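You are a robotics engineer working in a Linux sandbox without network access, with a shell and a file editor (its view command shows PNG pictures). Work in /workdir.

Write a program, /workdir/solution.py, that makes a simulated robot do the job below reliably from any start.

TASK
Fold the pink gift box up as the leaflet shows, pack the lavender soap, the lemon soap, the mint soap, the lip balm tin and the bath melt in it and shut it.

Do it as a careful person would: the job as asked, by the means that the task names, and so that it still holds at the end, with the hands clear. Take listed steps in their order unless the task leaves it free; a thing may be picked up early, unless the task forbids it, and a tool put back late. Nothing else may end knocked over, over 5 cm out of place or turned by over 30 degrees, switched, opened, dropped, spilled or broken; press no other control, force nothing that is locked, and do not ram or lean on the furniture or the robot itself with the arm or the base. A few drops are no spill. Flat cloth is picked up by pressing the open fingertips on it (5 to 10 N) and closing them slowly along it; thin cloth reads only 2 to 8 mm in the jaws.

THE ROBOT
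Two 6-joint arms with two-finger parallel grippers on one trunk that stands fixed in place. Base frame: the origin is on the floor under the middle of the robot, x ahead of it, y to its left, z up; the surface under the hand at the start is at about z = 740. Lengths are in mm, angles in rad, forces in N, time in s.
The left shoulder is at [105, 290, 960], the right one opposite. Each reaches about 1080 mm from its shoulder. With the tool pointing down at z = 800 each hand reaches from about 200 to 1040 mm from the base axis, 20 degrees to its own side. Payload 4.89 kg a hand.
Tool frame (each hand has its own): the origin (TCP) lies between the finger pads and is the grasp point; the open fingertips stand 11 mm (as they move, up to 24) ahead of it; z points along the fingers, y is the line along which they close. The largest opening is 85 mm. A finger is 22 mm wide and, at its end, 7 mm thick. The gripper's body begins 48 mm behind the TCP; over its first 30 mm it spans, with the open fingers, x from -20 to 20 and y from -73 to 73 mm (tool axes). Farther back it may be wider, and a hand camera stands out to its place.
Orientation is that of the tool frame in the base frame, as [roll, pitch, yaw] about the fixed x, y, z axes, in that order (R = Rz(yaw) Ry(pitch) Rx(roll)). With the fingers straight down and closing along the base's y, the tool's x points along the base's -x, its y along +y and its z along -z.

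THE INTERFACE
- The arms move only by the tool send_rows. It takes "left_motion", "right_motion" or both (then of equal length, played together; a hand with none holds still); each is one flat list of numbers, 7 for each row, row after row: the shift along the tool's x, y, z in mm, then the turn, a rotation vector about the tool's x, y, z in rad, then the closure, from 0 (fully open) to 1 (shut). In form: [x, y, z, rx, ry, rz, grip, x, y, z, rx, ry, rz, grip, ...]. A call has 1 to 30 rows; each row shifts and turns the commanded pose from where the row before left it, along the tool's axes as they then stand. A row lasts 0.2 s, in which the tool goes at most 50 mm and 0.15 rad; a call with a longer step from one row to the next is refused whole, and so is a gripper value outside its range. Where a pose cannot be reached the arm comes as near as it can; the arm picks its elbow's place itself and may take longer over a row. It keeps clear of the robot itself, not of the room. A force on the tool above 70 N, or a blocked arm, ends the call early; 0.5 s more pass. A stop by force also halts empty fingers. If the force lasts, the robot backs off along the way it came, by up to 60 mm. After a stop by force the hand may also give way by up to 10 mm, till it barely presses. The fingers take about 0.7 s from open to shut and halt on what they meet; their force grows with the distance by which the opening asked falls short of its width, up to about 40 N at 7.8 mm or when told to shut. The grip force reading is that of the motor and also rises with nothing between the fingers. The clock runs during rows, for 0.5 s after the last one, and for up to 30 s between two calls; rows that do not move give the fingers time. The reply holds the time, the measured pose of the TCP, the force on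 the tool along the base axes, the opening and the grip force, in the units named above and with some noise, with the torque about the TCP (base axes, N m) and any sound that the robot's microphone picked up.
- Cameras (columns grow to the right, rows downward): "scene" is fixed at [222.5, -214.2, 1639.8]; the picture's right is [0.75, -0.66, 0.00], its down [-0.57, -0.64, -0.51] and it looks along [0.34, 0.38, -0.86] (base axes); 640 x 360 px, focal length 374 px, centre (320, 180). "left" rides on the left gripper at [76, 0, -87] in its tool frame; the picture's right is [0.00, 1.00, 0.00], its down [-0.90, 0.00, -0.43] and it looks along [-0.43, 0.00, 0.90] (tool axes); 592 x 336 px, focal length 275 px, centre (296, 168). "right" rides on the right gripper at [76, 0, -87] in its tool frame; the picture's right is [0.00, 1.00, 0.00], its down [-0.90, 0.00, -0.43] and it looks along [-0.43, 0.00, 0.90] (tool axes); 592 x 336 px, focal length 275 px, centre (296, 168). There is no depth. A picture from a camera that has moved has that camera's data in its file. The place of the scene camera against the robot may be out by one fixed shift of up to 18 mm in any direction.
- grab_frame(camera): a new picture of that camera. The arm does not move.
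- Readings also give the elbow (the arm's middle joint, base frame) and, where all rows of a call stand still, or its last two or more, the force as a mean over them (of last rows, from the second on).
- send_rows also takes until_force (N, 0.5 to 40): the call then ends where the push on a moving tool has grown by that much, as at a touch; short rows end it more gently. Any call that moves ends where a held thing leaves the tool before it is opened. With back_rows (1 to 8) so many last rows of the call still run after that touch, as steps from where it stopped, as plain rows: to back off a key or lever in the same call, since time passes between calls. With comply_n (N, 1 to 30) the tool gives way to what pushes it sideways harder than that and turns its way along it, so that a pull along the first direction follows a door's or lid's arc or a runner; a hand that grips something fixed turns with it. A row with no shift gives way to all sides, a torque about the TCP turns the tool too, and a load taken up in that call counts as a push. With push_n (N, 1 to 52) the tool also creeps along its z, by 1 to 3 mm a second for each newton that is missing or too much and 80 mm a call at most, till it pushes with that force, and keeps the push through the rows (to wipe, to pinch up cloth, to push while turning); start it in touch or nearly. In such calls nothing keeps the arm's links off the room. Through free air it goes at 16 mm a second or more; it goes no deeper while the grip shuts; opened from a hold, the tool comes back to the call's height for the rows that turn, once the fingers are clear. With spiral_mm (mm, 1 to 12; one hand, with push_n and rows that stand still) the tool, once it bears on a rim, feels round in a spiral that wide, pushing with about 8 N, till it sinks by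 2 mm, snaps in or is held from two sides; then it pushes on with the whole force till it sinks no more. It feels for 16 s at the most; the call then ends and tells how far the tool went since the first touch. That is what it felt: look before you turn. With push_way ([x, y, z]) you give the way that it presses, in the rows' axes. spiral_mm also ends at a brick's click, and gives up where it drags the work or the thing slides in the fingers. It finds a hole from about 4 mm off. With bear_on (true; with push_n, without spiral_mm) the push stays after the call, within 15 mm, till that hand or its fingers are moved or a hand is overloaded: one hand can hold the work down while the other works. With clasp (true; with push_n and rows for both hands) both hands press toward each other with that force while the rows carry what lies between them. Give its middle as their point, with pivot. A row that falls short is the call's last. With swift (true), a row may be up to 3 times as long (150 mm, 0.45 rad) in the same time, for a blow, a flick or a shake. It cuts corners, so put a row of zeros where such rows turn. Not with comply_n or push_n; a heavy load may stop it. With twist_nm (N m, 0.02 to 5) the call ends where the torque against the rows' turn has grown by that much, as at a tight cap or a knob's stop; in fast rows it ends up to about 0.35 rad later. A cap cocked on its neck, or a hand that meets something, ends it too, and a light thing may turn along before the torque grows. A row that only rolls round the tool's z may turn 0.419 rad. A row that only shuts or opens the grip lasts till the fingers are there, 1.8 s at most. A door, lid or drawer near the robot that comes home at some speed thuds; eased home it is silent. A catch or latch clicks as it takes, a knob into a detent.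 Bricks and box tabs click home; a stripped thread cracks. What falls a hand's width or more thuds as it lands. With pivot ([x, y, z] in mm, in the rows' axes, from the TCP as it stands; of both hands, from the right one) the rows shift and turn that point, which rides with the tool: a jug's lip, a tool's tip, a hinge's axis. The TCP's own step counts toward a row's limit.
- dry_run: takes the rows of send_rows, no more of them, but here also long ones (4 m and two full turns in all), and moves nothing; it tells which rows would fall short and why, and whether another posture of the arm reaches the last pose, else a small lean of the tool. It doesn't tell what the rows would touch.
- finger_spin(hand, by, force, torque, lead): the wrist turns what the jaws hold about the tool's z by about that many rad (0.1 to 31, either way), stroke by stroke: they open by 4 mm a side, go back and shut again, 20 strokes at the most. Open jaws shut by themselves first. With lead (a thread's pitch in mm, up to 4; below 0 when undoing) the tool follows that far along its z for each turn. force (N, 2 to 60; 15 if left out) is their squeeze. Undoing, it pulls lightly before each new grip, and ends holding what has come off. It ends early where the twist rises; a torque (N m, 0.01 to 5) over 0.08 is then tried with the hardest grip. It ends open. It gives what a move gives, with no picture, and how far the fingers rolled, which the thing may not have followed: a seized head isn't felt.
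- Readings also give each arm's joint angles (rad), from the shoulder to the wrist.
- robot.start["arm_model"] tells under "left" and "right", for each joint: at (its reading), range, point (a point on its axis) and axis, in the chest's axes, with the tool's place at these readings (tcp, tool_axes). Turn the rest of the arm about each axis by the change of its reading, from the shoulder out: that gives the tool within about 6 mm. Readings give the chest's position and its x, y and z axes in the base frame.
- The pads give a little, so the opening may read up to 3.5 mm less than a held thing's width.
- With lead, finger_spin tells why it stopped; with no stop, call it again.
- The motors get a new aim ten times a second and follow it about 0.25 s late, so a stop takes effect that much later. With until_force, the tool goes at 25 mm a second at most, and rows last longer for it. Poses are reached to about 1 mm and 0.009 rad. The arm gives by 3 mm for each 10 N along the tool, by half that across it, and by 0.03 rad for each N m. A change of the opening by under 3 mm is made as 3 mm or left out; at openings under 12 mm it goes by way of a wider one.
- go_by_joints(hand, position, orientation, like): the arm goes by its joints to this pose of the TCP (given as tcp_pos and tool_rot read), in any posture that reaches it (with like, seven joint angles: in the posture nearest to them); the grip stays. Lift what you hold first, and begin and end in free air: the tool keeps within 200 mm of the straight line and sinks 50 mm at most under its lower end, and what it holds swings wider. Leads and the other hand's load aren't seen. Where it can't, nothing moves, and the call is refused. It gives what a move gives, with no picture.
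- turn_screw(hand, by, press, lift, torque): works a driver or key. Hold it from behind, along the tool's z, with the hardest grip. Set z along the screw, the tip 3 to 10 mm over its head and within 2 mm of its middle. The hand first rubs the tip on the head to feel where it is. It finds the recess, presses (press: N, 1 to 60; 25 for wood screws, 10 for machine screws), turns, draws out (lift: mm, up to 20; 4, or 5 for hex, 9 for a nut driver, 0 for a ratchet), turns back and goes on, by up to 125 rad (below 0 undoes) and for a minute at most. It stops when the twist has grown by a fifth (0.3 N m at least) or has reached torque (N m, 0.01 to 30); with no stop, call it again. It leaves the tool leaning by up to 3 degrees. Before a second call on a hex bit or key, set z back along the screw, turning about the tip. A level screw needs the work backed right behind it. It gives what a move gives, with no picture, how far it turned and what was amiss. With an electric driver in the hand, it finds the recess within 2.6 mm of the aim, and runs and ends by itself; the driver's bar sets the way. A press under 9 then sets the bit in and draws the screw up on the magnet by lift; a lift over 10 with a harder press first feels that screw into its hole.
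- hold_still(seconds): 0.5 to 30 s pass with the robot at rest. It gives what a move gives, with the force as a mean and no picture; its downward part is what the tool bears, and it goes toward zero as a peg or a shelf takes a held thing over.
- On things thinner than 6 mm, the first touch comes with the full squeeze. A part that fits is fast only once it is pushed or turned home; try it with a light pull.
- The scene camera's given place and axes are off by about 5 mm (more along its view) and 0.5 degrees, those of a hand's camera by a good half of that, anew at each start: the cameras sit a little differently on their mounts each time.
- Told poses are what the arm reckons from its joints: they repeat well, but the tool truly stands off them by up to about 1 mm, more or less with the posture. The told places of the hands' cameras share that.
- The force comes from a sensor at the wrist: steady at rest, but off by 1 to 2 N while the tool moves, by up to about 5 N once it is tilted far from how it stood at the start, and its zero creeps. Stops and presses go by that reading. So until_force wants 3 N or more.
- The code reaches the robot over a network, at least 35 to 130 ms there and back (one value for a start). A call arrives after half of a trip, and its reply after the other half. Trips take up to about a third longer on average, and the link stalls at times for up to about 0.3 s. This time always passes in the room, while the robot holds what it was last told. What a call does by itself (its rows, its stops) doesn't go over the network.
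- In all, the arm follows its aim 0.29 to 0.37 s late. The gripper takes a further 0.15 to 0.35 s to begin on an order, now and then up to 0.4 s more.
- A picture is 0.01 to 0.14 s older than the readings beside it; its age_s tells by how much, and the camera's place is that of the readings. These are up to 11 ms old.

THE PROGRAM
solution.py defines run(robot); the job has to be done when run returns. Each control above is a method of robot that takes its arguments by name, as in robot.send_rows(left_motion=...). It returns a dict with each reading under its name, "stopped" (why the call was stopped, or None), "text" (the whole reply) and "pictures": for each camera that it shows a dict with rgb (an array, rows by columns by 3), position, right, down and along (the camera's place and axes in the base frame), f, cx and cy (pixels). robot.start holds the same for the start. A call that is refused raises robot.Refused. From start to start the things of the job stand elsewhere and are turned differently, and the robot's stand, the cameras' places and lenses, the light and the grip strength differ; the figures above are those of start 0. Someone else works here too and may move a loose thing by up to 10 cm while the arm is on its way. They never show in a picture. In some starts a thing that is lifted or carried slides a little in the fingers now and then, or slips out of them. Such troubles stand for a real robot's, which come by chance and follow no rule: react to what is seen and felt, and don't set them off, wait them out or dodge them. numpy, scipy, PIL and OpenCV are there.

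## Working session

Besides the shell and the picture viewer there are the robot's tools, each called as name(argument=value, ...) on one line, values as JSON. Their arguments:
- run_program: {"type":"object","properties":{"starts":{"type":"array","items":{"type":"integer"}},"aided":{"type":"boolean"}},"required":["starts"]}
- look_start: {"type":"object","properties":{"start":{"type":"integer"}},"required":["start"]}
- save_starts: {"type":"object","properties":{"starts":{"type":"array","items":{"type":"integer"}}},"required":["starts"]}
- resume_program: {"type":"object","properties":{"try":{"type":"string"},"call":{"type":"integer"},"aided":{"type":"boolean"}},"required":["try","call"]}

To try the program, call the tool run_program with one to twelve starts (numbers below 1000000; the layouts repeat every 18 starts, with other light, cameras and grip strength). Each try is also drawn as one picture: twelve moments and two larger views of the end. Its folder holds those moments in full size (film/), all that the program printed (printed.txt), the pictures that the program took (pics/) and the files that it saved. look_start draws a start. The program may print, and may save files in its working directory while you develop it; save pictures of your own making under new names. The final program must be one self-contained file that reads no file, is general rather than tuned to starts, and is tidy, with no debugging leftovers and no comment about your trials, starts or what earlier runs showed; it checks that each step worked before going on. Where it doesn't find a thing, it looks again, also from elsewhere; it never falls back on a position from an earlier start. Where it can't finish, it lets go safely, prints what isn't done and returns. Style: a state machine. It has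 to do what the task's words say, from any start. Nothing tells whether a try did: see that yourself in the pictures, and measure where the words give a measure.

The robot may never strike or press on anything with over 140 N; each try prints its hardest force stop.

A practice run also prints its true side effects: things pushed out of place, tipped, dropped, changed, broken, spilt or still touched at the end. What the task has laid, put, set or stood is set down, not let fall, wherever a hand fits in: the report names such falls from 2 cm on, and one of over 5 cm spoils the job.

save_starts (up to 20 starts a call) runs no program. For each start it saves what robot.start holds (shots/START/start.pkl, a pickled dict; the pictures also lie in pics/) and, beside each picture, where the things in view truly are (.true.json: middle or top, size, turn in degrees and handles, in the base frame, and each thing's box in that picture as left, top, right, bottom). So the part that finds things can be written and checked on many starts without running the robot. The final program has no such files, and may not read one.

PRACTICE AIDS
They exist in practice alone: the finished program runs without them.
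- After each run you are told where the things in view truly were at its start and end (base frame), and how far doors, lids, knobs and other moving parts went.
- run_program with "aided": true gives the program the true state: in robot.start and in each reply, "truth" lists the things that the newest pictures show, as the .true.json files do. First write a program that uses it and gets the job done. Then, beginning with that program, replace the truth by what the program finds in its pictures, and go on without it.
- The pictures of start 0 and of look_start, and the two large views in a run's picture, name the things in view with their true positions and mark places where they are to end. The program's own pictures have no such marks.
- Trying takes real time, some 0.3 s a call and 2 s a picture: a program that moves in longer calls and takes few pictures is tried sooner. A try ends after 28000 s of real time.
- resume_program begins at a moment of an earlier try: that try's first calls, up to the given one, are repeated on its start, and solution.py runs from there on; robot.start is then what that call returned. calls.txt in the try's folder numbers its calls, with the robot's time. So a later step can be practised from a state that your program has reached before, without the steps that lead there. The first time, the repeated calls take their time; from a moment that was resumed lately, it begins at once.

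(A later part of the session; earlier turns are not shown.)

```bash
cd /workdir && cat src/d_job.py | head -420
```

```text
# ---------------------------------------------------------------- choosing where to work

TABLE = Frame()


def along_edges(corners, spacing=12):
    corners = np.asarray(corners, float)[:, :2]
    points = np.vstack([np.linspace(a, b, int(np.linalg.norm(b - a) / spacing) + 1, endpoint=False)
                        for a, b in zip(corners, np.roll(corners, -1, 0))])
    return np.column_stack([points, np.zeros(len(points))])


# What a stage of the work needs, in the box's frame: free ground for the card and the fingers,
# and reach for the outermost places of the left and the right wrist.
Site = namedtuple('Site', 'ground left right')
LID_OUTLINE = (127, 173), (127, 246), (70, 308)
SITES = SIDES_SITE, FRONT_SITE, LID_SITE, PACKING_SITE = (
    Site(along_edges(mirrored((88, -182), (150, -130), (178, -20), (178, 20), (150, 130), *LID_OUTLINE)),
         [(-140, -100, 0), (-160, 0, 0)], [(60, 110, 0), (0, -200, 0)]),
    Site(along_edges(mirrored((15, -215), (90, -182), (97, -75), (97, 125), *LID_OUTLINE)),
         [(-165, 20, 0), (-110, -60, 0)], [(0, -290, 0), (0, 30, 0)]),
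    Site(along_edges(mirrored((97, -80), (97, 125), (163, 190), (163, 220), *LID_OUTLINE[1:], (15, 345))),
         [(-110, -60, 0), (-90, 390, 0)], [(55, 205, 0), (180, 200, 0)]),
    Site(along_edges(mirrored((110, -95), (110, 125), (90, 240), (20, 320))),
         [(-110, -60, 0), (0, 350, 0)], [(0, -240, 0), (-50, 40, 0)]),
)
WORK_XS, WORK_YS, WORK_YAWS = range(420, 501, 10), range(70, 341, 15), range(-85, -49, 5)
ENOUGH_ROOM = 9


def clearance(room, points):
    cells = np.round((points[:, :2] - MAP_ORIGIN) / MAP_CELL).astype(int)
    return room[tuple(np.clip(cells, 0, np.array(MAP_SHAPE) - 1).T)].min()


def margin(arms, room, site, pose):
    """By how much the box at this pose (x, y, yaw) has the room and the reach that the site needs."""
    frame = Frame(*pose)
    beyond = [max(span[0] - value, value - span[-1]) for value, span in zip(pose, (WORK_XS, WORK_YS, WORK_YAWS))]
    if beyond[0] > 10 or beyond[1] > 10 or beyond[2] > 3:
        return -np.inf
    return min(clearance(room, frame.outward(site.ground)) - ENOUGH_ROOM,
               arms.reach_left('left', frame.outward(site.left)), arms.reach_left('right', frame.outward(site.right)))


def choose_first_side(arms, room, frame):
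    """The side of the blank, and the place along it, where both hands have the most room."""
    def merit(choice):
        hand, v = choice
        s = SIGN[hand]
        finger = frame.outward([(s * u, v + beside, 0) for u in (148, 160, 172) for beside in (-12, 12)])
        reach = min(0, arms.reach_left(hand, finger), arms.reach_left(OTHER[hand], frame.outward([(-s * 160, v, 0)])))
        crossed = hand == 'left' and frame.yaw > -35
        return min(clearance(room, finger), 20) + reach - abs(v) / 20 - 15 * crossed

    return max(((hand, v) for hand in HANDS for v in range(-50, 51, 25)), key=merit)


def choose_slide(arms, room, site, pose, ground_plan):
    """The poses by which the box slides to where it suits this site and, if it can, the later ones."""
    sites = SITES[[each is site for each in SITES].index(True):]

    def merit(goal):
        now, *later = (margin(arms, room, each, goal) for each in sites)
        return (min(now, 5) + min(now, 30) / 5 + sum(np.clip(value, 0, 4) for value in later)
                - abs(goal[2] + 70) / 10 - np.linalg.norm(goal[:2] - pose[:2]) / 80)

    def leg(start, end):
        count = int(max(np.linalg.norm(end[:2] - start[:2]) / 15, abs(end[2] - start[2]) / 3)) + 1
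        return list(np.linspace(start, end, count + 1)[1:])

    def gap(step):
        return clearance(room, Frame(*step).outward(ground_plan))

    present, needed = margin(arms, room, site, pose), min(gap(pose) - MAP_CELL, ENOUGH_ROOM)
    if present >= 0:
        return []
    goals = [vec(x, y, yaw) for x in WORK_XS for y in WORK_YS for yaw in WORK_YAWS]
    goals = [goal for goal in goals if margin(arms, room, site, goal) > present + 3]
    for goal in sorted(goals, key=merit, reverse=True)[:100]:
        for aside in (0, 30, 60, 90):
            middle = (pose + goal) / 2 + vec(0, aside, 0)
            steps = leg(pose, middle) + leg(middle, goal)
            if all(gap(step) >= needed for step in steps):
                return steps
    return []


# ---------------------------------------------------------------- the box as it is folded

def shapes(panels, *angles):
    return [dict(zip(panels, row)) for row in angles]


def angles_of(panel, *angles):
    return [{panel: angle} for angle in angles]


# The shapes that a step can leave behind; the last of each list is the one that is meant.
EAR_SPLAY = -39  # a side that comes up throws its ears outward
SIDE_SHAPES = {hand: shapes((f'{hand} side', f'{hand} front ear', f'{hand} back ear'), (0, 0, 0), (18, 0, 0),
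                            (35, 0, 0), (55, -10, -10), (72, -25, -25), (89, 0, 0), (89, EAR_SPLAY, EAR_SPLAY))
               for hand in HANDS}
FRONT_PANELS = ('front wall', 'wall top', 'inner wall')
FRONT_SHAPES = shapes(FRONT_PANELS, (0, 0, 0), (0, 1, 26), (18, 1, 26), (50, 1, 26), (35, 1, 26))
TUCK_SHAPES = shapes(FRONT_PANELS, (35, 1, 26), (45, 15, 50), (52, 32, 72), (68, 45, 90), (90, 80, 99))
TIPPED_SHAPES = shapes(('back wall', 'tipped'), (0, 0), (20, 0), (39, 0), (20, 1), (30, 1), (48, 1), (39, 1))
LID_SHAPES = shapes(('back wall', 'lid', 'flap'), (39, 0, 63), (60, 15, 63), (85, 35, 63), (88, 52, 63),
                    (90, 65, 70), (90, 75, 90), (90, 83, 90), (90, 91, 90))

# A fold: the middle of its crease, the way that its panel runs and how far, the push that lifts
# the panel, and how far and how long it is bent so that it stays within `rest` when let go.
Fold = namedtuple('Fold', 'crease way depth push angle seconds rest')
FOLDS = {
    'left side': Fold((-HALF_WIDTH, 0), 180, WALL, 28, 170, 4, 78),
    'right side': Fold((HALF_WIDTH, 0), 0, WALL, 28, 170, 4, 78),
    'left wing': Fold((-WING_CREASE, 205), 180, WING_DEPTH, 32, 180, 3, 88),
    'right wing': Fold((WING_CREASE, 205), 0, WING_DEPTH, 32, 180, 3, 88),
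    'flap': Fold((0, FLAP_CREASE), 90, FLAP_DEPTH, 32, 125, 2, 48),
}
LIFTED = 14  # from this angle on a fingertip gets under a panel


def along_panels(end, *links, off=CARD / 2):
    """A point `off` the outer face of a row of panels, each (angle, length), at this end of the base."""
    def way(angle):
        return vec(0, SIGN[end] * cos(angle), sin(angle))

    angles = np.cumsum([angle for angle, _ in links])
    return (vec(0, SIGN[end] * HALF_DEPTH, CARD / 2) + off * way(angles[-1] - 90)
            + sum(length * way(angle) for angle, (_, length) in zip(angles, links)))


def front_point(front, top, inner, along, off=CARD / 2):
    return along_panels('front', (front, WALL), (top, WALL_TOP), (inner, along), off=off)


def lid_point(back, lid, along):
    return along_panels('back', (back, WALL), (lid, along))


def flap_point(lid, flap, along):
    return along_panels('back', (90, WALL), (lid, LID_LENGTH), (flap, along))


def tipped(point, angle):
    """Where a point of the box's tray goes when the tray is tipped about its back crease."""
    crease = vec(0, HALF_DEPTH, CARD / 2)
    return crease + rotation((-1, 0, 0), angle) @ (vec(*point) - crease)


# ---------------------------------------------------------------- the job

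class State(Enum):
    SURVEY = 'finding the blank'
    FIRST_SIDE = 'raising the first side'
    SECOND_SIDE = 'raising the second side'
    EARS = 'folding the ears in'
    FRONT_WALL = 'raising the front wall'
    TUCK = 'tucking the inner wall in'
    BACK_WALL = 'folding the back wall'
    LID_PARTS = "folding the lid's wings and flap"
    LOWER = 'standing the box on its base'
    PACK = 'packing the things'
    SHUT = 'shutting the lid'
    DONE = 'done'


ATTEMPTS = 8
PARKING = {'left': (420, 600, 250), 'right': (420, -300, 250)}
BOX_OUTLOOKS = (((520, 300), (500, -130)), ((430, 480), (420, 60)), ((600, 130), (560, -330)))
THING_OUTLOOKS = ((400, -160), (570, -160), (400, 90), (420, -390), (570, 90), (420, 280))
GRIP_POINT = (0, 0, 21)  # the fingers' end when they hold a thing
REAR_FINGERTIP = (0, 42.5, 11)  # the inner edge of one finger's end when the hand is open
GRIP_HEIGHT, OVER_THINGS, OVER_WALLS = 10, 47, 78
SPARE_PLACE = (-30, -22)  # free floor in the box for as long as soaps are being packed


class Job:
    """The state machine.  Each state starts from a fresh look at the box, does what is still to be
    done, looks whether it worked, and returns the next state or raises a Setback."""

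    def __init__(self, robot):
        self.robot, self.arms, self.sight = robot, Arms(robot), Sight()
        self.shape = self.sight.state
        self.choices = []  # the lists of shapes among which the next look decides
        self.room = self.first_hand = self.in_hand = None
        self.failed_grips, self.packed = [], set()
        self.state = State.SURVEY

    def run(self):
        setbacks = 0
        while self.state is not State.DONE:
            try:
                if setbacks:
                    self.let_go()
                    if self.state is not State.SURVEY:
                        self.look()
                self.state, setbacks = getattr(self, self.state.name.lower())(), 0
            except (Setback, self.robot.Refused) as setback:
                print(f'Setback while {self.state.value}: {setback}.')
                setbacks += 1
                if setbacks == ATTEMPTS:
                    return self.give_up()
        print('The box is folded, packed and shut.')

    def give_up(self):
        with suppress(Setback, self.robot.Refused):
            self.let_go()
        states = list(State)
        print('Not done: ' + '; '.join(left.value for left in states[states.index(self.state):-1]) + '.')
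        missing = [thing.name for thing in THINGS if thing not in self.packed]
        print('Not packed: ' + (', '.join(missing) or 'nothing') + '.')

    def let_go(self):
        """Put down what is held and draw both hands back from the work."""
        for hand in HANDS:
            self.arms.accept_pose(hand)
        if self.in_hand and self.is_holding():
            self.put_back()
        self.in_hand = None
        ways = [self.way(hand).grip(min(self.arms.width(hand) + 10, FULL_OPENING)) for hand in HANDS]
        for way in ways:
            if way.end()[2] < 200:
                way.to(way.end() - 50 * way.frame.axes.T @ way.aims[-1].axes[:, 2], step=25)
        self.arms.play(*(way.up_to(200) for way in ways), slack=40)
        for hand in HANDS:
            self.arms.accept_pose(hand)

    # Looking.

    def way(self, hand, point=TIP, frame=None):
        return Way(self.arms, hand, frame or self.sight.frame(), point)

    def where(self, hand, point=TIP):
        position, axes = self.arms.pose(hand)
        return self.sight.frame().inward(position + axes @ point)

    def force(self, hand):
        return self.arms.force(hand) @ self.sight.frame().axes

    def park(self, hand):
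        self.way(hand, frame=TABLE).up_to(200).to(PARKING[hand], 180, UPRIGHT).go()

    def views_from(self, *ways):
        """Move there, let the hands come to rest, and take a picture with each."""
        self.arms.play(*(way.wait(0.4) for way in ways))
        for way in ways:
            if np.linalg.norm(self.arms.pose(way.hand)[0] - way.aims[-1].position) > 2:
                self.arms.accept_pose(way.hand)
        return [self.arms.view(way.hand) for way in ways]

    def views_of_box(self):
        """Both hands stand back, high over the box's sides, and look at it."""
        box = self.sight.frame()
        middle = box.outward((0, 150 if self.shape['tipped'] else 30, 0))
        yaw = np.clip(box.yaw, WORK_YAWS[0], WORK_YAWS[-1])
        reach = middle[:2] + 110 * heading(yaw)[:2] - self.arms.shoulder['right']
        frame = Frame(*(middle[:2] - reach * max(0, 1 - 830 / np.linalg.norm(reach))), yaw)
        return self.views_from(*(
            self.way(hand, frame=frame).up_to(100).to((SIGN[hand] * 110, 0, 220), 90 - 90 * SIGN[hand], UPRIGHT)
            .to(opening=FULL_OPENING) for hand in HANDS))

    def search_for_box(self):
        for places in BOX_OUTLOOKS:
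            views = self.views_from(*(
                self.way(hand, frame=TABLE).up_to(220).to((*place, 330), 180, (15, 0), FULL_OPENING)
                for hand, place in zip(HANDS, places)))
            if self.sight.search(views, self.choices):
                return views
        raise Setback('the box is nowhere to be seen')

    def look(self):
        """Bring the box's pose and shape up to date."""
        views = self.views_of_box()
        if not self.sight.track(views, self.choices):
            self.search_for_box()
            views = self.views_of_box()
            require(self.sight.track(views, self.choices), 'the box does not look as it should')
        return views

    def expect(self, *choices):
        self.choices = choices
        for options in choices:
            self.shape.update(options[-1])

    # Working the card.

    def hold(self, hand, u, v, way, force=45, lean=30, above=80):
        """Press the card on the table with shut fingers, the hand leaning toward `way`."""
        path = self.way(hand, HEEL).to((u, v, above), way, lean * heading(way), 0)
        path.through((u, v, z) for z in (6, 4, 2, 0, 3 - force / 5, 3 - force / 3)).wait().go()
        missing = force * UP - self.force(hand)
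        self.way(hand, HEEL).to(vec(u, v, 3 - force / 3) - missing / STIFFNESS).go()
        require(self.force(hand)[2] > force / 2 and self.where(hand, HEEL)[2] < 8, 'the card is not held down')

    def toward_lid(self):
        """The heading nearest to the lid's that the left wrist reaches with ease."""
        return max(110, 28 - self.shape['yaw'])

    def pry(self, hand, crease, way, depth, push, point=TOE, top=50, ramp=0):
        """Lift a flat panel: a fingertip pushes its edge toward the crease and takes it up by friction.

        The push builds up over the first `ramp` degrees.  Returns the crease as it was felt.
        """
        out = heading(way)
        self.way(hand, point).to(crease + (depth + 8) * out + 4 * UP).wait(0.4).go()
        if self.force(hand)[2] < 4:
            self.arms.accept_pose(hand)  # takes out the arm's own error of height
        self.way(hand, point).to(crease + (depth + 7) * out - 0.8 * UP).go()
        height, load = self.where(hand, point)[2], self.force(hand)[2]
        require(height < 1.5 or load < 4, 'the finger came down on something')
        grazing = ((load - 2) / STIFFNESS[2] - 0.8 if load > 2 else -0.8 - max(0, height)) * UP
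        for beyond in (3, 6):
            self.way(hand, point).to(crease + (depth - beyond) * out + grazing, step=2).wait().go()
            if self.force(hand) @ out > 5.5:
                break
        else:
            raise Setback("the panel's edge was not felt")
        edge = self.where(hand, point)
        crease = crease + out * ((edge - crease) @ out - depth) + (edge[2] - 0.3) * UP

        def arc(angle, inward):
            return crease + (depth - inward) * (cos(angle) * out + sin(angle) * UP)

        full = push / 3
        lifting = [arc(angle, 3 + (full - 3) * angle / ramp if angle < ramp else full)
                   for angle in (0, *range(0, 20, 2), *range(20, top + 1, 4))]
        self.way(hand, point).through(lifting).go()
        easing = [arc(share * top, inward) for share, inward in ((0.8, full), (0.6, full), (0.45, 0), (0.4, -8))]
        self.way(hand, point).through(easing).to(crease + (depth + 8) * out + 6 * UP).go()
        return crease + 1.8 * UP

    def fold(self, hand, name, angle_now, along=0):
        """Get a finger under a panel and bend it well past where it is to stay."""
        fold = FOLDS[name]
        out, crease = heading(fold.way), vec(fold.crease[0], fold.crease[1] + along, 0)
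        point, spin = (HEEL, fold.way + 180) if name == 'flap' else (TOE, fold.way)
        beside = crease + (fold.depth + 9) * out
        self.way(hand, point).to(beside + 80 * UP, spin, UPRIGHT, 0).go()
        if angle_now < LIFTED:
            crease = self.pry(hand, crease, fold.way, fold.depth, fold.push, point)
        else:
            crease = crease + CARD / 2 * UP
            self.way(hand, point).to(beside + 6 * UP).go()

        def arc(angle, radius):
            return crease + radius * (cos(angle) * out + sin(angle) * UP)

        def on_panel(angle):
            return arc(angle, fold.depth - 12) + CARD / 2 * (sin(angle) * out - cos(angle) * UP)

        path = self.way(hand, point).through(arc(angle, fold.depth - 4) - 10 * UP for angle in (18, 26, 34, 44, 56))
        path.through(map(on_panel, np.linspace(75, fold.angle, 9))).wait(fold.seconds + ROW_TIME).go()
        path = self.way(hand, point).through(map(on_panel, np.linspace(fold.angle, 60, 6)[1:]))
        path.to(crease + 25 * out + 75 * UP).go()

    def raise_side(self, hand, along=0):
        name = f'{hand} side'
        angle = self.shape[name]
        if angle < FOLDS[name].rest:
            self.expect(SIDE_SHAPES[hand])
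            self.way(hand).to((SIGN[hand] * 170, along, 150), FOLDS[name].way, UPRIGHT, 0).go()
            self.hold(OTHER[hand], -SIGN[hand] * 25, along, FOLDS[name].way + 180)
            self.fold(hand, name, angle, along)
            self.look()
        require(self.shape[name] >= FOLDS[name].rest, f'the {name} does not stand')

    def fold_ear(self, hand, end):
        """Sweep an ear round its upright crease until it almost lies on the side wall."""
        s, t = SIGN[hand], SIGN[end]

        def behind(angle, gap=0):
            way, face = vec(-s * sin(angle), t * cos(angle), 0), vec(s * cos(angle), t * sin(angle), 0)
            return (vec(s * HALF_WIDTH, t * EAR_CREASE, 9) + 42 * way
                    + (CARD / 2 + gap + 11 * abs(face[0]) + 12 * abs(face[1])) * face)

        self.way(hand).to(behind(-52, 4) + 61 * UP, 90 - 90 * s, UPRIGHT, 0).go()
        require(not self.way(hand).to(behind(-52, 4)).go(until_force=20), 'the finger came down on the card')
        self.way(hand).through(map(behind, np.linspace(-30, 165, 12))).wait(0.6).go()
        self.way(hand).through(map(behind, (135, 105, 68))).up_to(65).go()

    def pinch_side(self, hand, v, lean=UPRIGHT):
        grip = vec(SIGN[hand] * HALF_WIDTH, v, 26)
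        self.way(hand).to(grip + 65 * UP, 270, lean, 30).to(grip + 35 * UP).go()
        require(not self.way(hand).to(grip).go(until_force=15), 'the fingers came down on the side wall')
        self.way(hand).grip(0).wait().go()
        return grip

    def slide_to(self, site):
        """If the box lacks room or reach for the next stage, take it by a side wall and slide it."""
        hand, pose = self.first_hand, vec(*(self.shape[key] for key in Sight.POSE))
        ground_plan = np.vstack([along_edges(corners) for corners, _, is_face in fold_up(self.shape) if is_face])
        steps = choose_slide(self.arms, self.room, site, pose, ground_plan)
        if steps:
            self.park(OTHER[hand])
            grip = self.pinch_side(hand, 0)
            path = self.way(hand, frame=TABLE)
            for x, y, yaw in steps:
                path.to(Frame(x, y, yaw).outward(grip), 270 + yaw)
            self.shape.update(zip(Sight.POSE, steps[-1]))
            path.wait().go(carrying=True)
            self.way(hand).grip(30).up_to(90).go()
            self.look()
            require(np.linalg.norm(self.sight.frame().origin[:2] - steps[-1][:2]) < 20, 'the box did not come along')

    # The states that fold the box.

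    def survey(self):
        first_views = [self.arms.view(hand) for hand in HANDS]
        views = self.search_for_box()
        seen_at = self.sight.frame().origin
        views += self.look()
        require(np.linalg.norm(self.sight.frame().origin - seen_at) < 15, 'the blank has been moved')
        require(self.sight.calibrate(views), 'the pictures of the blank do not agree')
        self.room = self.sight.room(first_views + views)
        return State.FIRST_SIDE

    def first_side(self):
        hand, along = choose_first_side(self.arms, self.room, self.sight.frame())
```

```bash
cd /workdir && sed -n 420,720p src/d_job.py
```

```text
        hand, along = choose_first_side(self.arms, self.room, self.sight.frame())
        begun = [side for side in HANDS if self.shape[f'{side} side'] > LIFTED]
        self.first_hand = begun[0] if begun else hand
        self.raise_side(self.first_hand, along if self.first_hand == hand else 0)
        return State.SECOND_SIDE

    def second_side(self):
        self.slide_to(SIDES_SITE)
        self.raise_side(OTHER[self.first_hand])
        return State.EARS

    def ears(self):
        def unfolded(hand):
            return [end for end in ('front', 'back') if self.shape[f'{hand} {end} ear'] < 65]

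        for hand in HANDS:
            ends = unfolded(hand)
            if ends:
                self.expect(*(angles_of(f'{hand} {end} ear', EAR_SPLAY, 0, 40, 86) for end in ends))
                self.hold(OTHER[hand], -SIGN[hand] * 25, 0, 90 + 90 * SIGN[hand])
                for end in ends:
                    self.fold_ear(hand, end)
                self.look()
                require(not unfolded(hand), f'a {hand} ear is not folded in')
        return State.FRONT_WALL

    def front_wall(self):
        if self.shape['front wall'] < 25:
            self.slide_to(FRONT_SITE)
            lifted = self.shape['inner wall'] >= LIFTED
            self.expect(FRONT_SHAPES)
            self.way('right', TOE).to((40, -170, 130), 270, UPRIGHT, 0).to((0, -186, 80)).go()
            self.hold('left', 0, 20, self.toward_lid())
            if not lifted:
                self.pry('right', vec(0, -128, 0), 270, 49, 25, top=68, ramp=16)
            path = self.way('right', TOE).to((0, -185, 10.5))
            path.to((0, -180, 10.5), lean=(0, -25), step=8).through([(0, -163, 10.5), (0, -152, 18)], step=8).go()
            self.way('right', TOE).through(front_point(angle, 10, 40, 20) for angle in range(20, 81, 10)).wait().go()
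            self.way('right', TOE).through([front_point(55, 10, 40, 20), (0, -150, 60), (0, -180, 70)]).go()
            self.look()
        require(self.shape['front wall'] >= 25, 'the front wall has not come up')
        return State.TUCK

    def tuck(self):
        if self.shape['front wall'] < 80:
            self.expect(TUCK_SHAPES)
            self.way('right').to((30, -200, 130), 360, (0, -10), 60).go()
            self.hold('left', 0, 50, self.toward_lid(), force=32)
            self.roll_inner_wall(u=30)
            self.press_tabs_home()
            self.look()
        require(self.shape['front wall'] >= 80, "the inner wall's tabs have not taken")
        path = self.way('right').to((0, -72, 70), 360, UPRIGHT, 0).to((0, -72, 54)).wait()
        path.to((0, -72, 35), step=4).wait(1.5).up_to(90).go()  # flattens the wall's top
        return State.BACK_WALL

    def roll_inner_wall(self, u):
        """The right hand's inner finger rolls the inner wall over, then both fingers close on the wall."""
        def inner_fingertip(opening):
            return 0, -opening / 2, 24 - opening / 12

        path = self.way('right', inner_fingertip(60)).to((u, -200, 70)).to((u, -160, 62))
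        path.through((front_point(*shape) + (u, 0, 0) for shape in (
            (45, 5, 30, 30, 8), (65, 10, 35, 32, 8), (88, 15, 40, 34, 6), (88, 20, 55, 34, 3), (88, 25, 70, 34))), step=7)
        path.wait().go()
        path = self.way('right', inner_fingertip(44)).to((u, -39, 50), opening=44, step=5).wait(0.4)
        path.to((u, -40, 36), step=5).wait().go()
        for opening, height in ((33, 26), (22, 18), (13, 20)):
            path = self.way('right', (0, 0, 23))
            path.to((u, opening / 2 - 78.5, height), lean=UPRIGHT, opening=opening, step=4).wait(0.4).go()
        self.way('left', HEEL).up_to(90).to((-45, -20, 90), 145, 35 * heading(145)).to((-45, -72, 75)).go()
        self.way('right', (0, 0, 23)).to((u, -73.3, 22), opening=8).wait(0.8).go()

    def press_tabs_home(self):
        """The left hand presses on the wall's ridge until the tabs click."""
        self.arms.clicks = 0
        self.way('left', HEEL).to((-45, -72, 58), step=6).go()
        for height in range(50, 29, -4):
            self.way('left', HEEL).to((-45, -72, height), step=2).go()
            if self.arms.clicks or self.force('left')[2] > 54:
                break
        if not self.arms.clicks:
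            self.way('right').grip(0).wait().go()
        self.way('left', HEEL).up_to(75).to((-100, -20, 100)).go()
        self.way('right').grip(21).up_to(90).go()

    def back_wall(self):
        """With the lid held down, tip the whole tray over the back wall's crease."""
        if self.shape['back wall'] < 25:
            self.slide_to(LID_SITE)
            self.expect(TIPPED_SHAPES)
            self.hold('right', 40, 190, 0, lean=35, above=120)
            grip = self.pinch_side('left', -10, (0, -10))

            def swing(angles):
                path = self.way('left')
                for angle in angles:
                    path.to(tipped(grip, angle), lean=(0, angle * 8 / 9 - 10))
                return path

            swing(range(10, 51, 10)).wait().go(carrying=True)
            swing(range(60, 91, 10)).wait(4.6).go(carrying=True)
            swing((80, 70, 60, 52)).grip(30).go()
            self.way('left').to(tipped(grip + 45 * UP, 52)).go()
            self.look()
        require(self.shape['back wall'] >= 25, 'the back wall has sprung back flat')
        return State.LID_PARTS

    def lid_parts(self):
        for name, hand in (('left wing', 'left'), ('flap', 'left'), ('right wing', 'right')):
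            angle, rest = self.shape[name], FOLDS[name].rest
            if angle < rest:
                self.expect(angles_of(name, 0, 18, 35, 50, 80, 63 if name == 'flap' else 97),
                            shapes(('tipped',), (0,), (1,)))
                if hand == 'left':
                    self.hold('right', 40, 190, 0, lean=35, above=120)
                else:
                    self.hold('left', -25, 195, 180, above=120)
                self.fold(hand, name, angle)
                self.look()
                require(self.shape[name] >= rest, f'the {name} does not stand')
        return State.LOWER

    def lower(self):
        """Press the tray down by its front wall; the lid comes up behind it."""
        if self.shape['tipped']:
            self.expect(shapes(('tipped',), (1,), (0,)))
            ridge, angle = vec(45, -73, 52), self.shape['back wall'] + 10
            path = self.way('right', HEEL).to((45, -10, 200), 360, (35, 0), 0)
            path.through(tipped(ridge, a) for a in (*np.arange(angle, 8, -4.5), 6, 3, 1.5, 0))
            path.to(ridge - 2 * UP).wait().go()
            self.way('right', HEEL).to(ridge + 20 * UP, step=10).go()
            self.look()
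        require(not self.shape['tipped'], 'the box still rests on its lid')
        return State.PACK

    # Packing.

    def pack(self):
        """Pack the next thing."""
        if not self.packed:
            self.slide_to(PACKING_SITE)
        thing = next((thing for thing in THINGS if thing not in self.packed), None)
        if thing is None:
            self.look()
            return State.SHUT
        self.park('left')
        grip = self.locate(thing)
        self.pick(thing, grip)
        if grip.width > thing.width:
            self.put(SPARE_PLACE, 270)
            raise Setback(f'the {thing.name} lay too close to something and had to be moved first')
        self.put(thing.place, thing.spin)
        self.check_contents(thing)
        require(thing in self.packed, f'the {thing.name} is not in its place')
        return State.PACK

    def check_contents(self, newest):
        """Of the things that were set down in the box, those count as packed that are seen in their places."""
        path = self.way('right').up_to(130).to((0, 5, 150), 270, UPRIGHT).to(opening=FULL_OPENING)
        view, = self.views_from(path)
        require(self.sight.track([view]), 'the box has been moved')
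        self.packed = {thing for thing in self.packed | {newest}
                       if self.sight.find(view, thing, self.sight.frame().outward((*thing.place, 0)), 14) is not None}

    def locate(self, thing):
        """Find the thing, come to stand over it, and return the grip for it."""
        for outlook in THING_OUTLOOKS:
            path = self.way('right', frame=TABLE).up_to(150).to((*outlook, 260), 180, (20, 0), FULL_OPENING)
            view, = self.views_from(path)
            spot = self.sight.find(view, thing, vec(*outlook), 300)
            for height, radius in ((150, 110), (80, 40)):
                if spot is not None:
                    spin = self.choose_grip(view, thing, spot).spin
                    view, = self.views_from(self.way('right', frame=TABLE).to((*spot[:2], height), spin, UPRIGHT))
                    spot = self.sight.find(view, thing, spot, radius)
            if spot is not None:
                return self.choose_grip(view, thing, spot)
        raise Setback(f'the {thing.name} is nowhere to be seen')

    def choose_grip(self, view, thing, spot):
        """The best grip that has not failed yet, with the least turn on the way to the box."""
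        def failures(grip):
            return sum(np.linalg.norm(grip.spot - failed.spot) < 10 and abs(sin(grip.spin - failed.spin)) < 0.45
                       for failed in self.failed_grips)

        best = min(self.sight.grips(view, thing, spot), key=failures)
        least = np.clip(thing.spin + self.sight.frame().yaw - 90, 130, 170)
        return best._replace(spin=(best.spin - least) % 180 + least)

    def pick(self, thing, grip):
        self.failed_grips.append(grip)
        path = self.way('right', GRIP_POINT, TABLE).to((*grip.spot, 70), grip.spin, UPRIGHT, grip.width + 11)
        path.wait(0.4).to((*grip.spot, OVER_THINGS)).go()
        if self.way('right', GRIP_POINT, TABLE).to((*grip.spot, GRIP_HEIGHT)).go(until_force=8):
            # On the tray's rim the fingers are low enough.  Higher up they only get what lies higher, too.
            height = self.where('right', GRIP_POINT)[2] + 2
            self.way('right', GRIP_POINT).up_to(height if height < THING_TOP - 4 else max(height, THING_TOP + 3)).go()
        self.way('right').grip(grip.width - 5).go()
        self.in_hand = thing, grip
        self.check_grip()
        self.failed_grips = []

    def is_holding(self):
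        gap = self.arms.width('right') - self.in_hand[1].width
        return abs(gap) < 3.5 and self.arms.reading['right_finger_force'] > 8

    def check_grip(self):
        require(self.is_holding(), f'the {self.in_hand[0].name} is not in the fingers')

    def put(self, place, spin):
        """Carry the thing low over the table, lift it over the wall only, and set it down."""
        path = self.way('right', GRIP_POINT).up_to(OVER_THINGS)
        u, v, _ = path.end()
        if u > 170 or v > 100:
            path.to((165, np.clip(v, -60, 20), OVER_THINGS), spin, step=35)
        path.up_to(OVER_WALLS).to((*place, OVER_WALLS), spin, step=35).go(carrying=True)
        self.set_down(self.way('right', GRIP_POINT).to((*place, GRIP_HEIGHT - 1.5)))

    def set_down(self, way):
        thing, grip = self.in_hand
        self.check_grip()
        way.go(until_force=6, carrying=True)
        require(self.where('right', GRIP_POINT)[2] < GRIP_HEIGHT + 15, f'something is in the way of the {thing.name}')
        self.in_hand = None
        self.way('right', GRIP_POINT).grip(grip.width + 5).up_to(30).up_to(OVER_WALLS).go()

    def put_back(self):
        """Set the thing in the right hand down where it was taken from."""
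        spot, spin, _ = self.in_hand[1]
        self.way('right', GRIP_POINT, TABLE).up_to(OVER_WALLS).to((*spot, OVER_WALLS), spin).go(carrying=True)
        self.set_down(self.way('right', GRIP_POINT, TABLE).to((*spot, GRIP_HEIGHT - 1)))

    # Shutting.

    def shut(self):
        if self.shape['lid'] < 85:
            require(self.shape['lid'] < 25, 'the lid has sprung open again')
            back_wall = self.shape['back wall']
            self.expect(LID_SHAPES)
            self.bring_lid_over(back_wall)
            require(any(self.guide_flap_in() for _ in range(3)), 'the flap does not go in')
            for angles in ((82, 85), (87, 89)):
                self.rock_lid(*angles).go()
            self.way('left', REAR_FINGERTIP).to((0, 84, 40)).to((0, 90, 90)).go()
            self.look()
        require(self.shape['lid'] >= 85, 'the lid has not stayed shut')
        return State.DONE

    def bring_lid_over(self, back_wall):
        """The right hand steadies the box; the left hand's front finger swings the lid half shut."""
        knuckle, fingertip = (0, -61, -11), (0, -49.5, 11)
        _, v, z = lid_point(back_wall, 0, LID_LENGTH)
        left = self.way('left', knuckle).to((-150, v + 25, 230), 180, (0, 10), FULL_OPENING)
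        left.to((0, v + 25, max(z + 50, 200))).to((0, v + 15, z))
        right = self.way('right', HEEL).to((60, -100, 100), 310, 35 * heading(310), 0).to((30, -73, 60))
        self.arms.play(left, right)
        self.way('right', HEEL).to((30, -73, 48), step=2).wait().go()
        left = self.way('left', knuckle)
        for share in np.linspace(0, 1, 8):
            left.to(lid_point(back_wall + share * (88 - back_wall), 3, LID_LENGTH), lean=(0, 10 + 25 * share))
        left.wait().go()
        left = self.way('left', fingertip)
        for lid, along in ((14, 116), (22, 108), (30, 100), (38, 94), (46, 91)):
            left.to(lid_point(89, lid, along), lean=(0, 39))
        left.wait().go()
        self.way('right', HEEL).to((30, -73, 60)).to((50, -120, 70)).go()
        self.way('left', REAR_FINGERTIP).through([(0, 87, 45), (0, 84, 38)], step=6).go()

    def rock_lid(self, *angles):
        """With one fingertip behind the back wall, the open left hand leans so that the other holds the lid."""
        path = self.way('left', REAR_FINGERTIP)
        for lid in np.array(angles) + 2.5:  # the fingers give a little
            lean = np.degrees(np.arccos((3.5 * cos(lid) - 14.5 * sin(lid) - 1.5) / FULL_OPENING)) - lid
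            path.to((0, 80, 35), lean=(0, lean))
        return path.wait()

    def guide_flap_in(self):
        """The right hand holds the flap in while the lid comes down.  True where it is behind the front wall."""
        self.rock_lid(58, 61).go()
        right = self.way('right', TOE).to((0, -110, 135), 270, (0, -20), 0)
        right.through(flap_point(61, flap, 28) for flap in range(20, 121, 10)).wait().go()
        steps = [(lid, np.interp(lid, (61, 73, 79), (181, 190, 177)) - lid, np.interp(lid, (73, 79), (28, 17)))
                 for lid in np.arange(62, 79.5, 1.0)]
        self.arms.play(self.rock_lid(*(lid for lid, _, _ in steps)),
                       self.way('right', TOE).through(flap_point(*step) for step in steps))
        self.way('right', TOE).to((0, -85, 64)).to((0, -120, 100)).go()
        views = self.views_from(self.way('right').to((70, -110, 130), 360, (10, 0), FULL_OPENING))
        self.sight.choose(views, shapes(('lid', 'flap'), (76, 35), (79, 97)))
        return self.shape['flap'] > 90


def run(robot):
    Job(robot).run()
```

```bash
cd /workdir && cat src/b_sight.py
```

```text
# ---------------------------------------------------------------- seeing

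MAP_ORIGIN, MAP_CELL, MAP_SHAPE = vec(150, -600), 3.0, (300, 500)


def blur(image, sigma):
    return cv2.GaussianBlur(image, (0, 0), sigma)


def grow(mask, radius):
    disc = cv2.getStructuringElement(cv2.MORPH_ELLIPSE, (2 * radius + 1, 2 * radius + 1))
    return cv2.dilate(mask.astype(np.uint8), disc) > 0


def gradient(image):
    """The change from one cell to the next, along rows and along columns."""
    return cv2.Sobel(image, cv2.CV_32F, 0, 1) / 8, cv2.Sobel(image, cv2.CV_32F, 1, 0) / 8


def colours(magenta, warmth):
    """Where a picture has the colour of each of the coloured things."""
    return {'lavender soap': (magenta > 0.35) & (warmth < 0.12), 'lemon soap': (magenta < -0.3) & (warmth > 0.65),
            'mint soap': (magenta < -0.3) & (warmth < 0.65), 'bath melt': warmth < -0.4}


class View:
    """A picture from a hand's camera, with the colour measures that the finders use."""

    def __init__(self, hand, picture, fingers):
        self.hand = hand
        self.origin = np.array(picture['position'], float) - TABLE_Z * UP
        self.axes = np.array([picture[axis] for axis in ('right', 'down', 'along')], float)
        self.focus, self.centre = picture['f'], vec(picture['cx'], picture['cy'])
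        rgb = blur(np.asarray(picture['rgb'])[..., :3].astype(np.float32), 0.7)
        red, green, blue = np.log(rgb + 8).transpose(2, 0, 1)
        value = rgb.max(2)
        self.known = (~grow(value < 0.24 * np.percentile(value, 70), 2)).astype(np.float32)
        for corners in fingers:
            seen = (corners - self.origin) @ self.axes.T
            hull = cv2.convexHull(np.int32(self.centre + self.focus * seen[:, :2] / seen[:, 2:]))
            cv2.fillConvexPoly(self.known, hull, 0)
        self.light, self.warmth = green, red - blue
        magenta = red + blue - 2 * green
        plain = magenta[(self.known > 0) & (magenta > -0.35) & (magenta < 0.2)]
        self.magenta = magenta - (np.median(plain) if plain.size else 0)
        # Glare pales the card, so its edge is set halfway between the colours on either side.
        card, rest = self.level(self.magenta > 0.2, 0.45), self.level(self.magenta < 0.2, 0.0)
        self.pink = np.clip(0.5 + (self.magenta - (card + rest) / 2) / (0.7 * (card - rest)), 0, 1)

    def level(self, mask, usual):
        """The mean magenta of the mask's inside near each pixel."""
        weight = self.known * ~grow(~mask, 2)
        return (blur(weight * np.clip(self.magenta, -0.15, 0.8), 5) + 0.01 * usual) / (blur(weight, 5) + 0.01)


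class Sight:
    """Finds the box and the things.  `state` holds the box's pose and shape, and for each camera
    how it sits on its mount: a shift along and a turn about its three axes."""

    POSE = ('x', 'y', 'yaw')
    MOUNTS = tuple((hand, index) for hand in HANDS for index in range(6))

    def __init__(self):
        self.state = dict.fromkeys((*self.POSE, *PANELS, 'tipped', *self.MOUNTS), 0.0)

    def frame(self):
        return Frame(*(self.state[key] for key in self.POSE))

    def camera(self, view, state=None):
        mount = vec(*((state or self.state)[view.hand, index] for index in range(6)))
        return view.origin + mount[:3] @ view.axes, rotation(mount[3:], 1) @ view.axes

    def project(self, view, points, state=None):
        origin, axes = self.camera(view, state)
        seen = (points - origin) @ axes.T
        return view.centre - 0.5 + view.focus * seen[..., :2] / np.maximum(seen[..., 2:], 20)

    def from_above(self, view, image, height, origin=MAP_ORIGIN, cell=MAP_CELL, shape=MAP_SHAPE):
        """`image` laid on a level plane, rows running along x and columns along y."""
        x, y = np.indices(shape) * cell + origin[:, None, None]
        pixels = self.project(view, np.dstack([x, y, np.full(shape, height)])).astype(np.float32)
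        return cv2.remap(image, pixels[..., 0], pixels[..., 1], cv2.INTER_LINEAR)

    # The box: its model is drawn as a camera would see it and matched with the pink pixels.

    def draw(self, view, state, parts, fine=3):
        frame = Frame(*(state[key] for key in self.POSE))
        eye = frame.inward(self.camera(view, state)[0])
        parts = [part for part in parts if (eye - part[0][0]) @ part[1] > 0]
        pixels = self.project(view, frame.outward(np.vstack([part[0] for part in parts])), state)
        pixels = np.round(((pixels + 0.5) * fine - 0.5) * 16).astype(np.int32)
        canvas = np.zeros(np.array(view.pink.shape) * fine, np.uint8)
        for polygon, part in zip(np.split(pixels, np.cumsum([len(part[0]) for part in parts])), parts):
            cv2.fillPoly(canvas, [polygon], 255 * part[2], shift=4)
        return cv2.resize(canvas, view.pink.shape[::-1], interpolation=cv2.INTER_AREA) / np.float32(255)

    def misfit(self, views, state, sigma):
        parts, thin = fold_up(state), max(1, int(sigma))
        return np.concatenate([
            blur((self.draw(view, state, parts) - view.pink) * view.known, sigma)[::thin, ::thin].ravel()
            for view in views]) * thin * sigma ** 0.5 / 4

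    def refine(self, views, keys, sigmas):
        """Gauss-Newton steps on these parts of the state, one for each blur."""
        def scale(key):
            if key in self.MOUNTS:
                return (1.0, 3.0) if key[1] < 3 else (0.15, 0.3)
            return {'x': (1, 100), 'y': (1, 100), 'yaw': (0.3, 30)}.get(key, (1.0, 8.0))

        steps, spreads = np.array([scale(key) for key in keys], float).T
        start = vec(*(self.state[key] for key in keys))
        for sigma in sigmas:
            now = vec(*(self.state[key] for key in keys))
            misfit = self.misfit(views, self.state, sigma)
            slopes = np.array([
                (self.misfit(views, {**self.state, key: self.state[key] + step}, sigma) - misfit) / step
                for key, step in zip(keys, steps * max(0.5, sigma / 3))], np.float32)
            now -= np.linalg.solve(slopes @ slopes.T + np.diag(spreads ** -2),
                                   slopes @ misfit + (now - start) / spreads ** 2)
            self.state.update(zip(keys, now))

    def choose(self, views, shapes):
        """Take on that one of these partial shapes which fits best."""
        costs = [np.square(self.misfit(views, {**self.state, **shape}, 1.5)).sum() for shape in shapes]
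        self.state.update(shapes[int(np.argmin(costs))])

    def agreement(self, views):
        """How well the model's outline lies on the pink one: 1 at best, 0 by chance."""
        parts, right, count = [part for part in fold_up(self.state) if part[2]], 0, 0
        for view in views:
            inside = self.draw(view, self.state, parts) > 0.5
            band = grow(inside, 6) & grow(~inside, 6) & (view.known > 0)
            right += (inside == (view.pink > 0.5))[band].sum()
            count += band.sum()
        return 2 * right / count - 1 if count > 1500 else 0.0

    def search(self, views, choices=()):
        """Look for the box's ground plan all over the table.  True where it is found."""
        faces = [part[0] for part in fold_up(self.state) if part[2]]
        seen = sum(self.from_above(view, (view.pink - 0.5) * view.known, CARD) for view in views)
        seen = cv2.copyMakeBorder(np.clip(seen, -0.5, 0.5), *[115] * 4, cv2.BORDER_CONSTANT)
        best = -np.inf
        for yaw in range(-225, 135, 4):
            plan = np.zeros((231, 231), np.uint8)
            for face in faces:
                cells = (face @ rotation(UP, yaw).T)[:, 1::-1] / MAP_CELL + 115
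                cv2.fillPoly(plan, [np.round(cells).astype(np.int32)], 1)
            scores = cv2.matchTemplate(seen, 2 * plan.astype(np.float32) - grow(plan, 8), cv2.TM_CCORR)
            if scores.max() > best:
                best = scores.max()
                x, y = MAP_ORIGIN + MAP_CELL * np.array(np.unravel_index(scores.argmax(), scores.shape))
                self.state.update(x=x, y=y, yaw=yaw)
        return self.track(views, choices)

    def track(self, views, choices=()):
        """Fit the box's pose, and its shape among each of `choices`.  True where it fits."""
        loose = [key for key in PANELS if any(key in shapes[0] for shapes in choices)]
        self.refine(views, self.POSE, (8, 5, 3, 2))
        for shapes in choices:
            self.choose(views, shapes)
        self.refine(views, (*self.POSE, *loose), (3, 2, 1, 1))
        return self.agreement(views) > 0.45

    def calibrate(self, views):
        """Fit the cameras' mounts to views of the box from several sides."""
        self.refine(views, self.POSE + self.MOUNTS, (5, 3, 2, 1, 1, 1))
        return self.agreement(views) > 0.7

    def room(self, views):
        """A map of the distance from anything on the table that is not pink."""
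        edges = np.zeros(MAP_SHAPE, bool)
        for view in views:
            sharp = (np.hypot(*gradient(view.warmth)) > 0.055) & ~grow((view.pink > 0.5) | (view.known == 0), 4)
            _, labels, stats, _ = cv2.connectedComponentsWithStats(sharp.astype(np.uint8))
            sharp &= (stats[:, cv2.CC_STAT_AREA] > 60)[labels]
            edges |= self.from_above(view, sharp.astype(np.float32), 8.0) > 0.5
        edges[:int((325 - MAP_ORIGIN[0]) / MAP_CELL)] = False  # the table's own front edge
        return cv2.distanceTransform((~edges).astype(np.uint8), cv2.DIST_L2, 5) * MAP_CELL

    # The things.

    def find(self, view, thing, near, radius):
        """Where the thing lies within `radius` of `near`, as (x, y, yaw), or None."""
        origin, shape = vec(*near[:2]) - radius - 40, (int(2 * radius) + 80,) * 2

        def above(image):
            return self.from_above(view, image, THING_TOP, origin, 1.0, shape)

        if thing.length == thing.width:
            found = self.find_round(view, thing, above, origin)
        else:
            found = self.find_soap(view, thing, above, origin)
        return found if found is not None and np.abs(found[:2] - near[:2]).max() < radius else None

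    def find_soap(self, view, thing, above, origin):
        colour = colours(above(view.magenta), above(view.warmth))[thing.name] & (above(view.known) > 0.5)
        colour = cv2.morphologyEx(colour.astype(np.uint8), cv2.MORPH_OPEN, np.ones((5, 5)))
        eye = self.camera(view)[0]
        best, found = 0.5, None
        for contour in cv2.findContours(colour, cv2.RETR_EXTERNAL, cv2.CHAIN_APPROX_NONE)[0]:
            blob = contour[:, 0, ::-1] + origin
            if len(blob) < 80:
                continue
            # The blob takes in the side that faces the camera; the top face is what remains
            # when the blob's corners are shifted by as much as the foot seems to be.
            middle = (blob.max(0) + blob.min(0)) / 2
            foot = (eye[:2] - middle) * (THING_TOP - THING_FOOT - 3) / (eye[2] - THING_FOOT)
            yaws = np.arange(0, 180, 1.0)
            along, across = np.array([cos(yaws), sin(yaws)]), np.array([-sin(yaws), cos(yaws)])
            length, width = (np.ptp(blob @ axis, axis=0) - abs(foot @ axis) for axis in (along, across))
            i = int(np.argmin(np.where(length > width, length * width, np.inf)))
            error = abs(length[i] / thing.length - 1) + abs(width[i] / thing.width - 1)
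            if error < best:
                axes = np.array([along[:, i], across[:, i]])
                spans = blob @ axes.T
                best, found = error, vec(*((spans.max(0) + spans.min(0)) / 2 @ axes - foot / 2), yaws[i])
        return found

    @staticmethod
    def find_round(view, thing, above, origin):
        """A white label with a darker rim all round, which is blue on the bath melt."""
        dx, dy = (change * (above(view.known) > 0.99) for change in gradient(above(view.light)))
        x, y = np.indices((51, 51), np.float32) - 25

        def ring(radius):
            weights = np.exp(-0.5 * (np.hypot(x, y) - radius) ** 2)
            return weights / weights.sum()

        def darkening(angle, nearest, farthest):
            """For each middle, how surely the picture darkens outward between these radii."""
            c, s = np.float32((cos(angle), sin(angle)))
            spoke = (abs(y * c - x * s) < 0.7) & (x * c + y * s > nearest) & (x * c + y * s < farthest)
            edge = np.clip((-dx * c - dy * s - abs(dy * c - dx * s)) / 0.05, 0, 1)
            return cv2.dilate(edge, spoke.astype(np.uint8), borderValue=0)

        white = abs(cv2.filter2D(above(view.magenta), -1, ring(11))) < 0.2
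        bluer = cv2.filter2D(above(view.warmth), -1, ring(11) - ring(20.5)) > 0.1
        plausible = white & (bluer == (thing.name == 'bath melt'))
        label = 0.425 * thing.width
        for radii, enough in (((label - 1.2, label + 1.2), 0.75), ((label - 4, label + 2.5), 0.85)):  # flat, tilted
            score = plausible * np.mean([darkening(angle, *radii) for angle in range(0, 360, 15)], 0)
            if score.max() > enough:
                peak = (score > 0.95 * score.max()) & grow(score == score.max(), 4)
                return vec(*(origin + np.argwhere(peak).mean(0)), 0)
        return None

    def grips(self, view, thing, spot):
        """The ways to take the thing, those with the most room for the fingers first."""
        def above(image):
            return self.from_above(view, image, THING_TOP - 8, spot[:2] - 70, 1.0, (141, 141))

        x, y = np.indices((141, 141)) - 70
        u, v, _ = abs(self.frame().inward(np.dstack([spot[0] + x, spot[1] + y, 0 * x]))).transpose(2, 0, 1)
        walls = abs(np.maximum(u - HALF_WIDTH, v - HALF_DEPTH + 2)) < 8
        taken = np.any([walls, *colours(above(view.magenta), above(view.warmth)).values()], 0)
        hindrance = 2 * taken + np.minimum(np.hypot(*gradient(blur(above(view.light), 1))) / 0.08, 1) ** 2

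        def crowding(grip):
            c, s = cos(grip.spin), sin(grip.spin)
            beside = abs(y * c - x * s) - grip.width / 2
            room_needed = np.clip(23 - beside, 0, 8) * (abs(x * c + y * s) < 15) * (beside > 5)
            return np.average(hindrance, weights=room_needed) + 0.35 * (grip.width > thing.width)

        if thing.length == thing.width:
            return sorted((Grip(spot[:2], spin, thing.width) for spin in range(0, 180, 10)), key=crowding)
        return sorted((Grip(spot[:2], spot[2], thing.width), Grip(spot[:2], spot[2] + 90, thing.length)), key=crowding)
```

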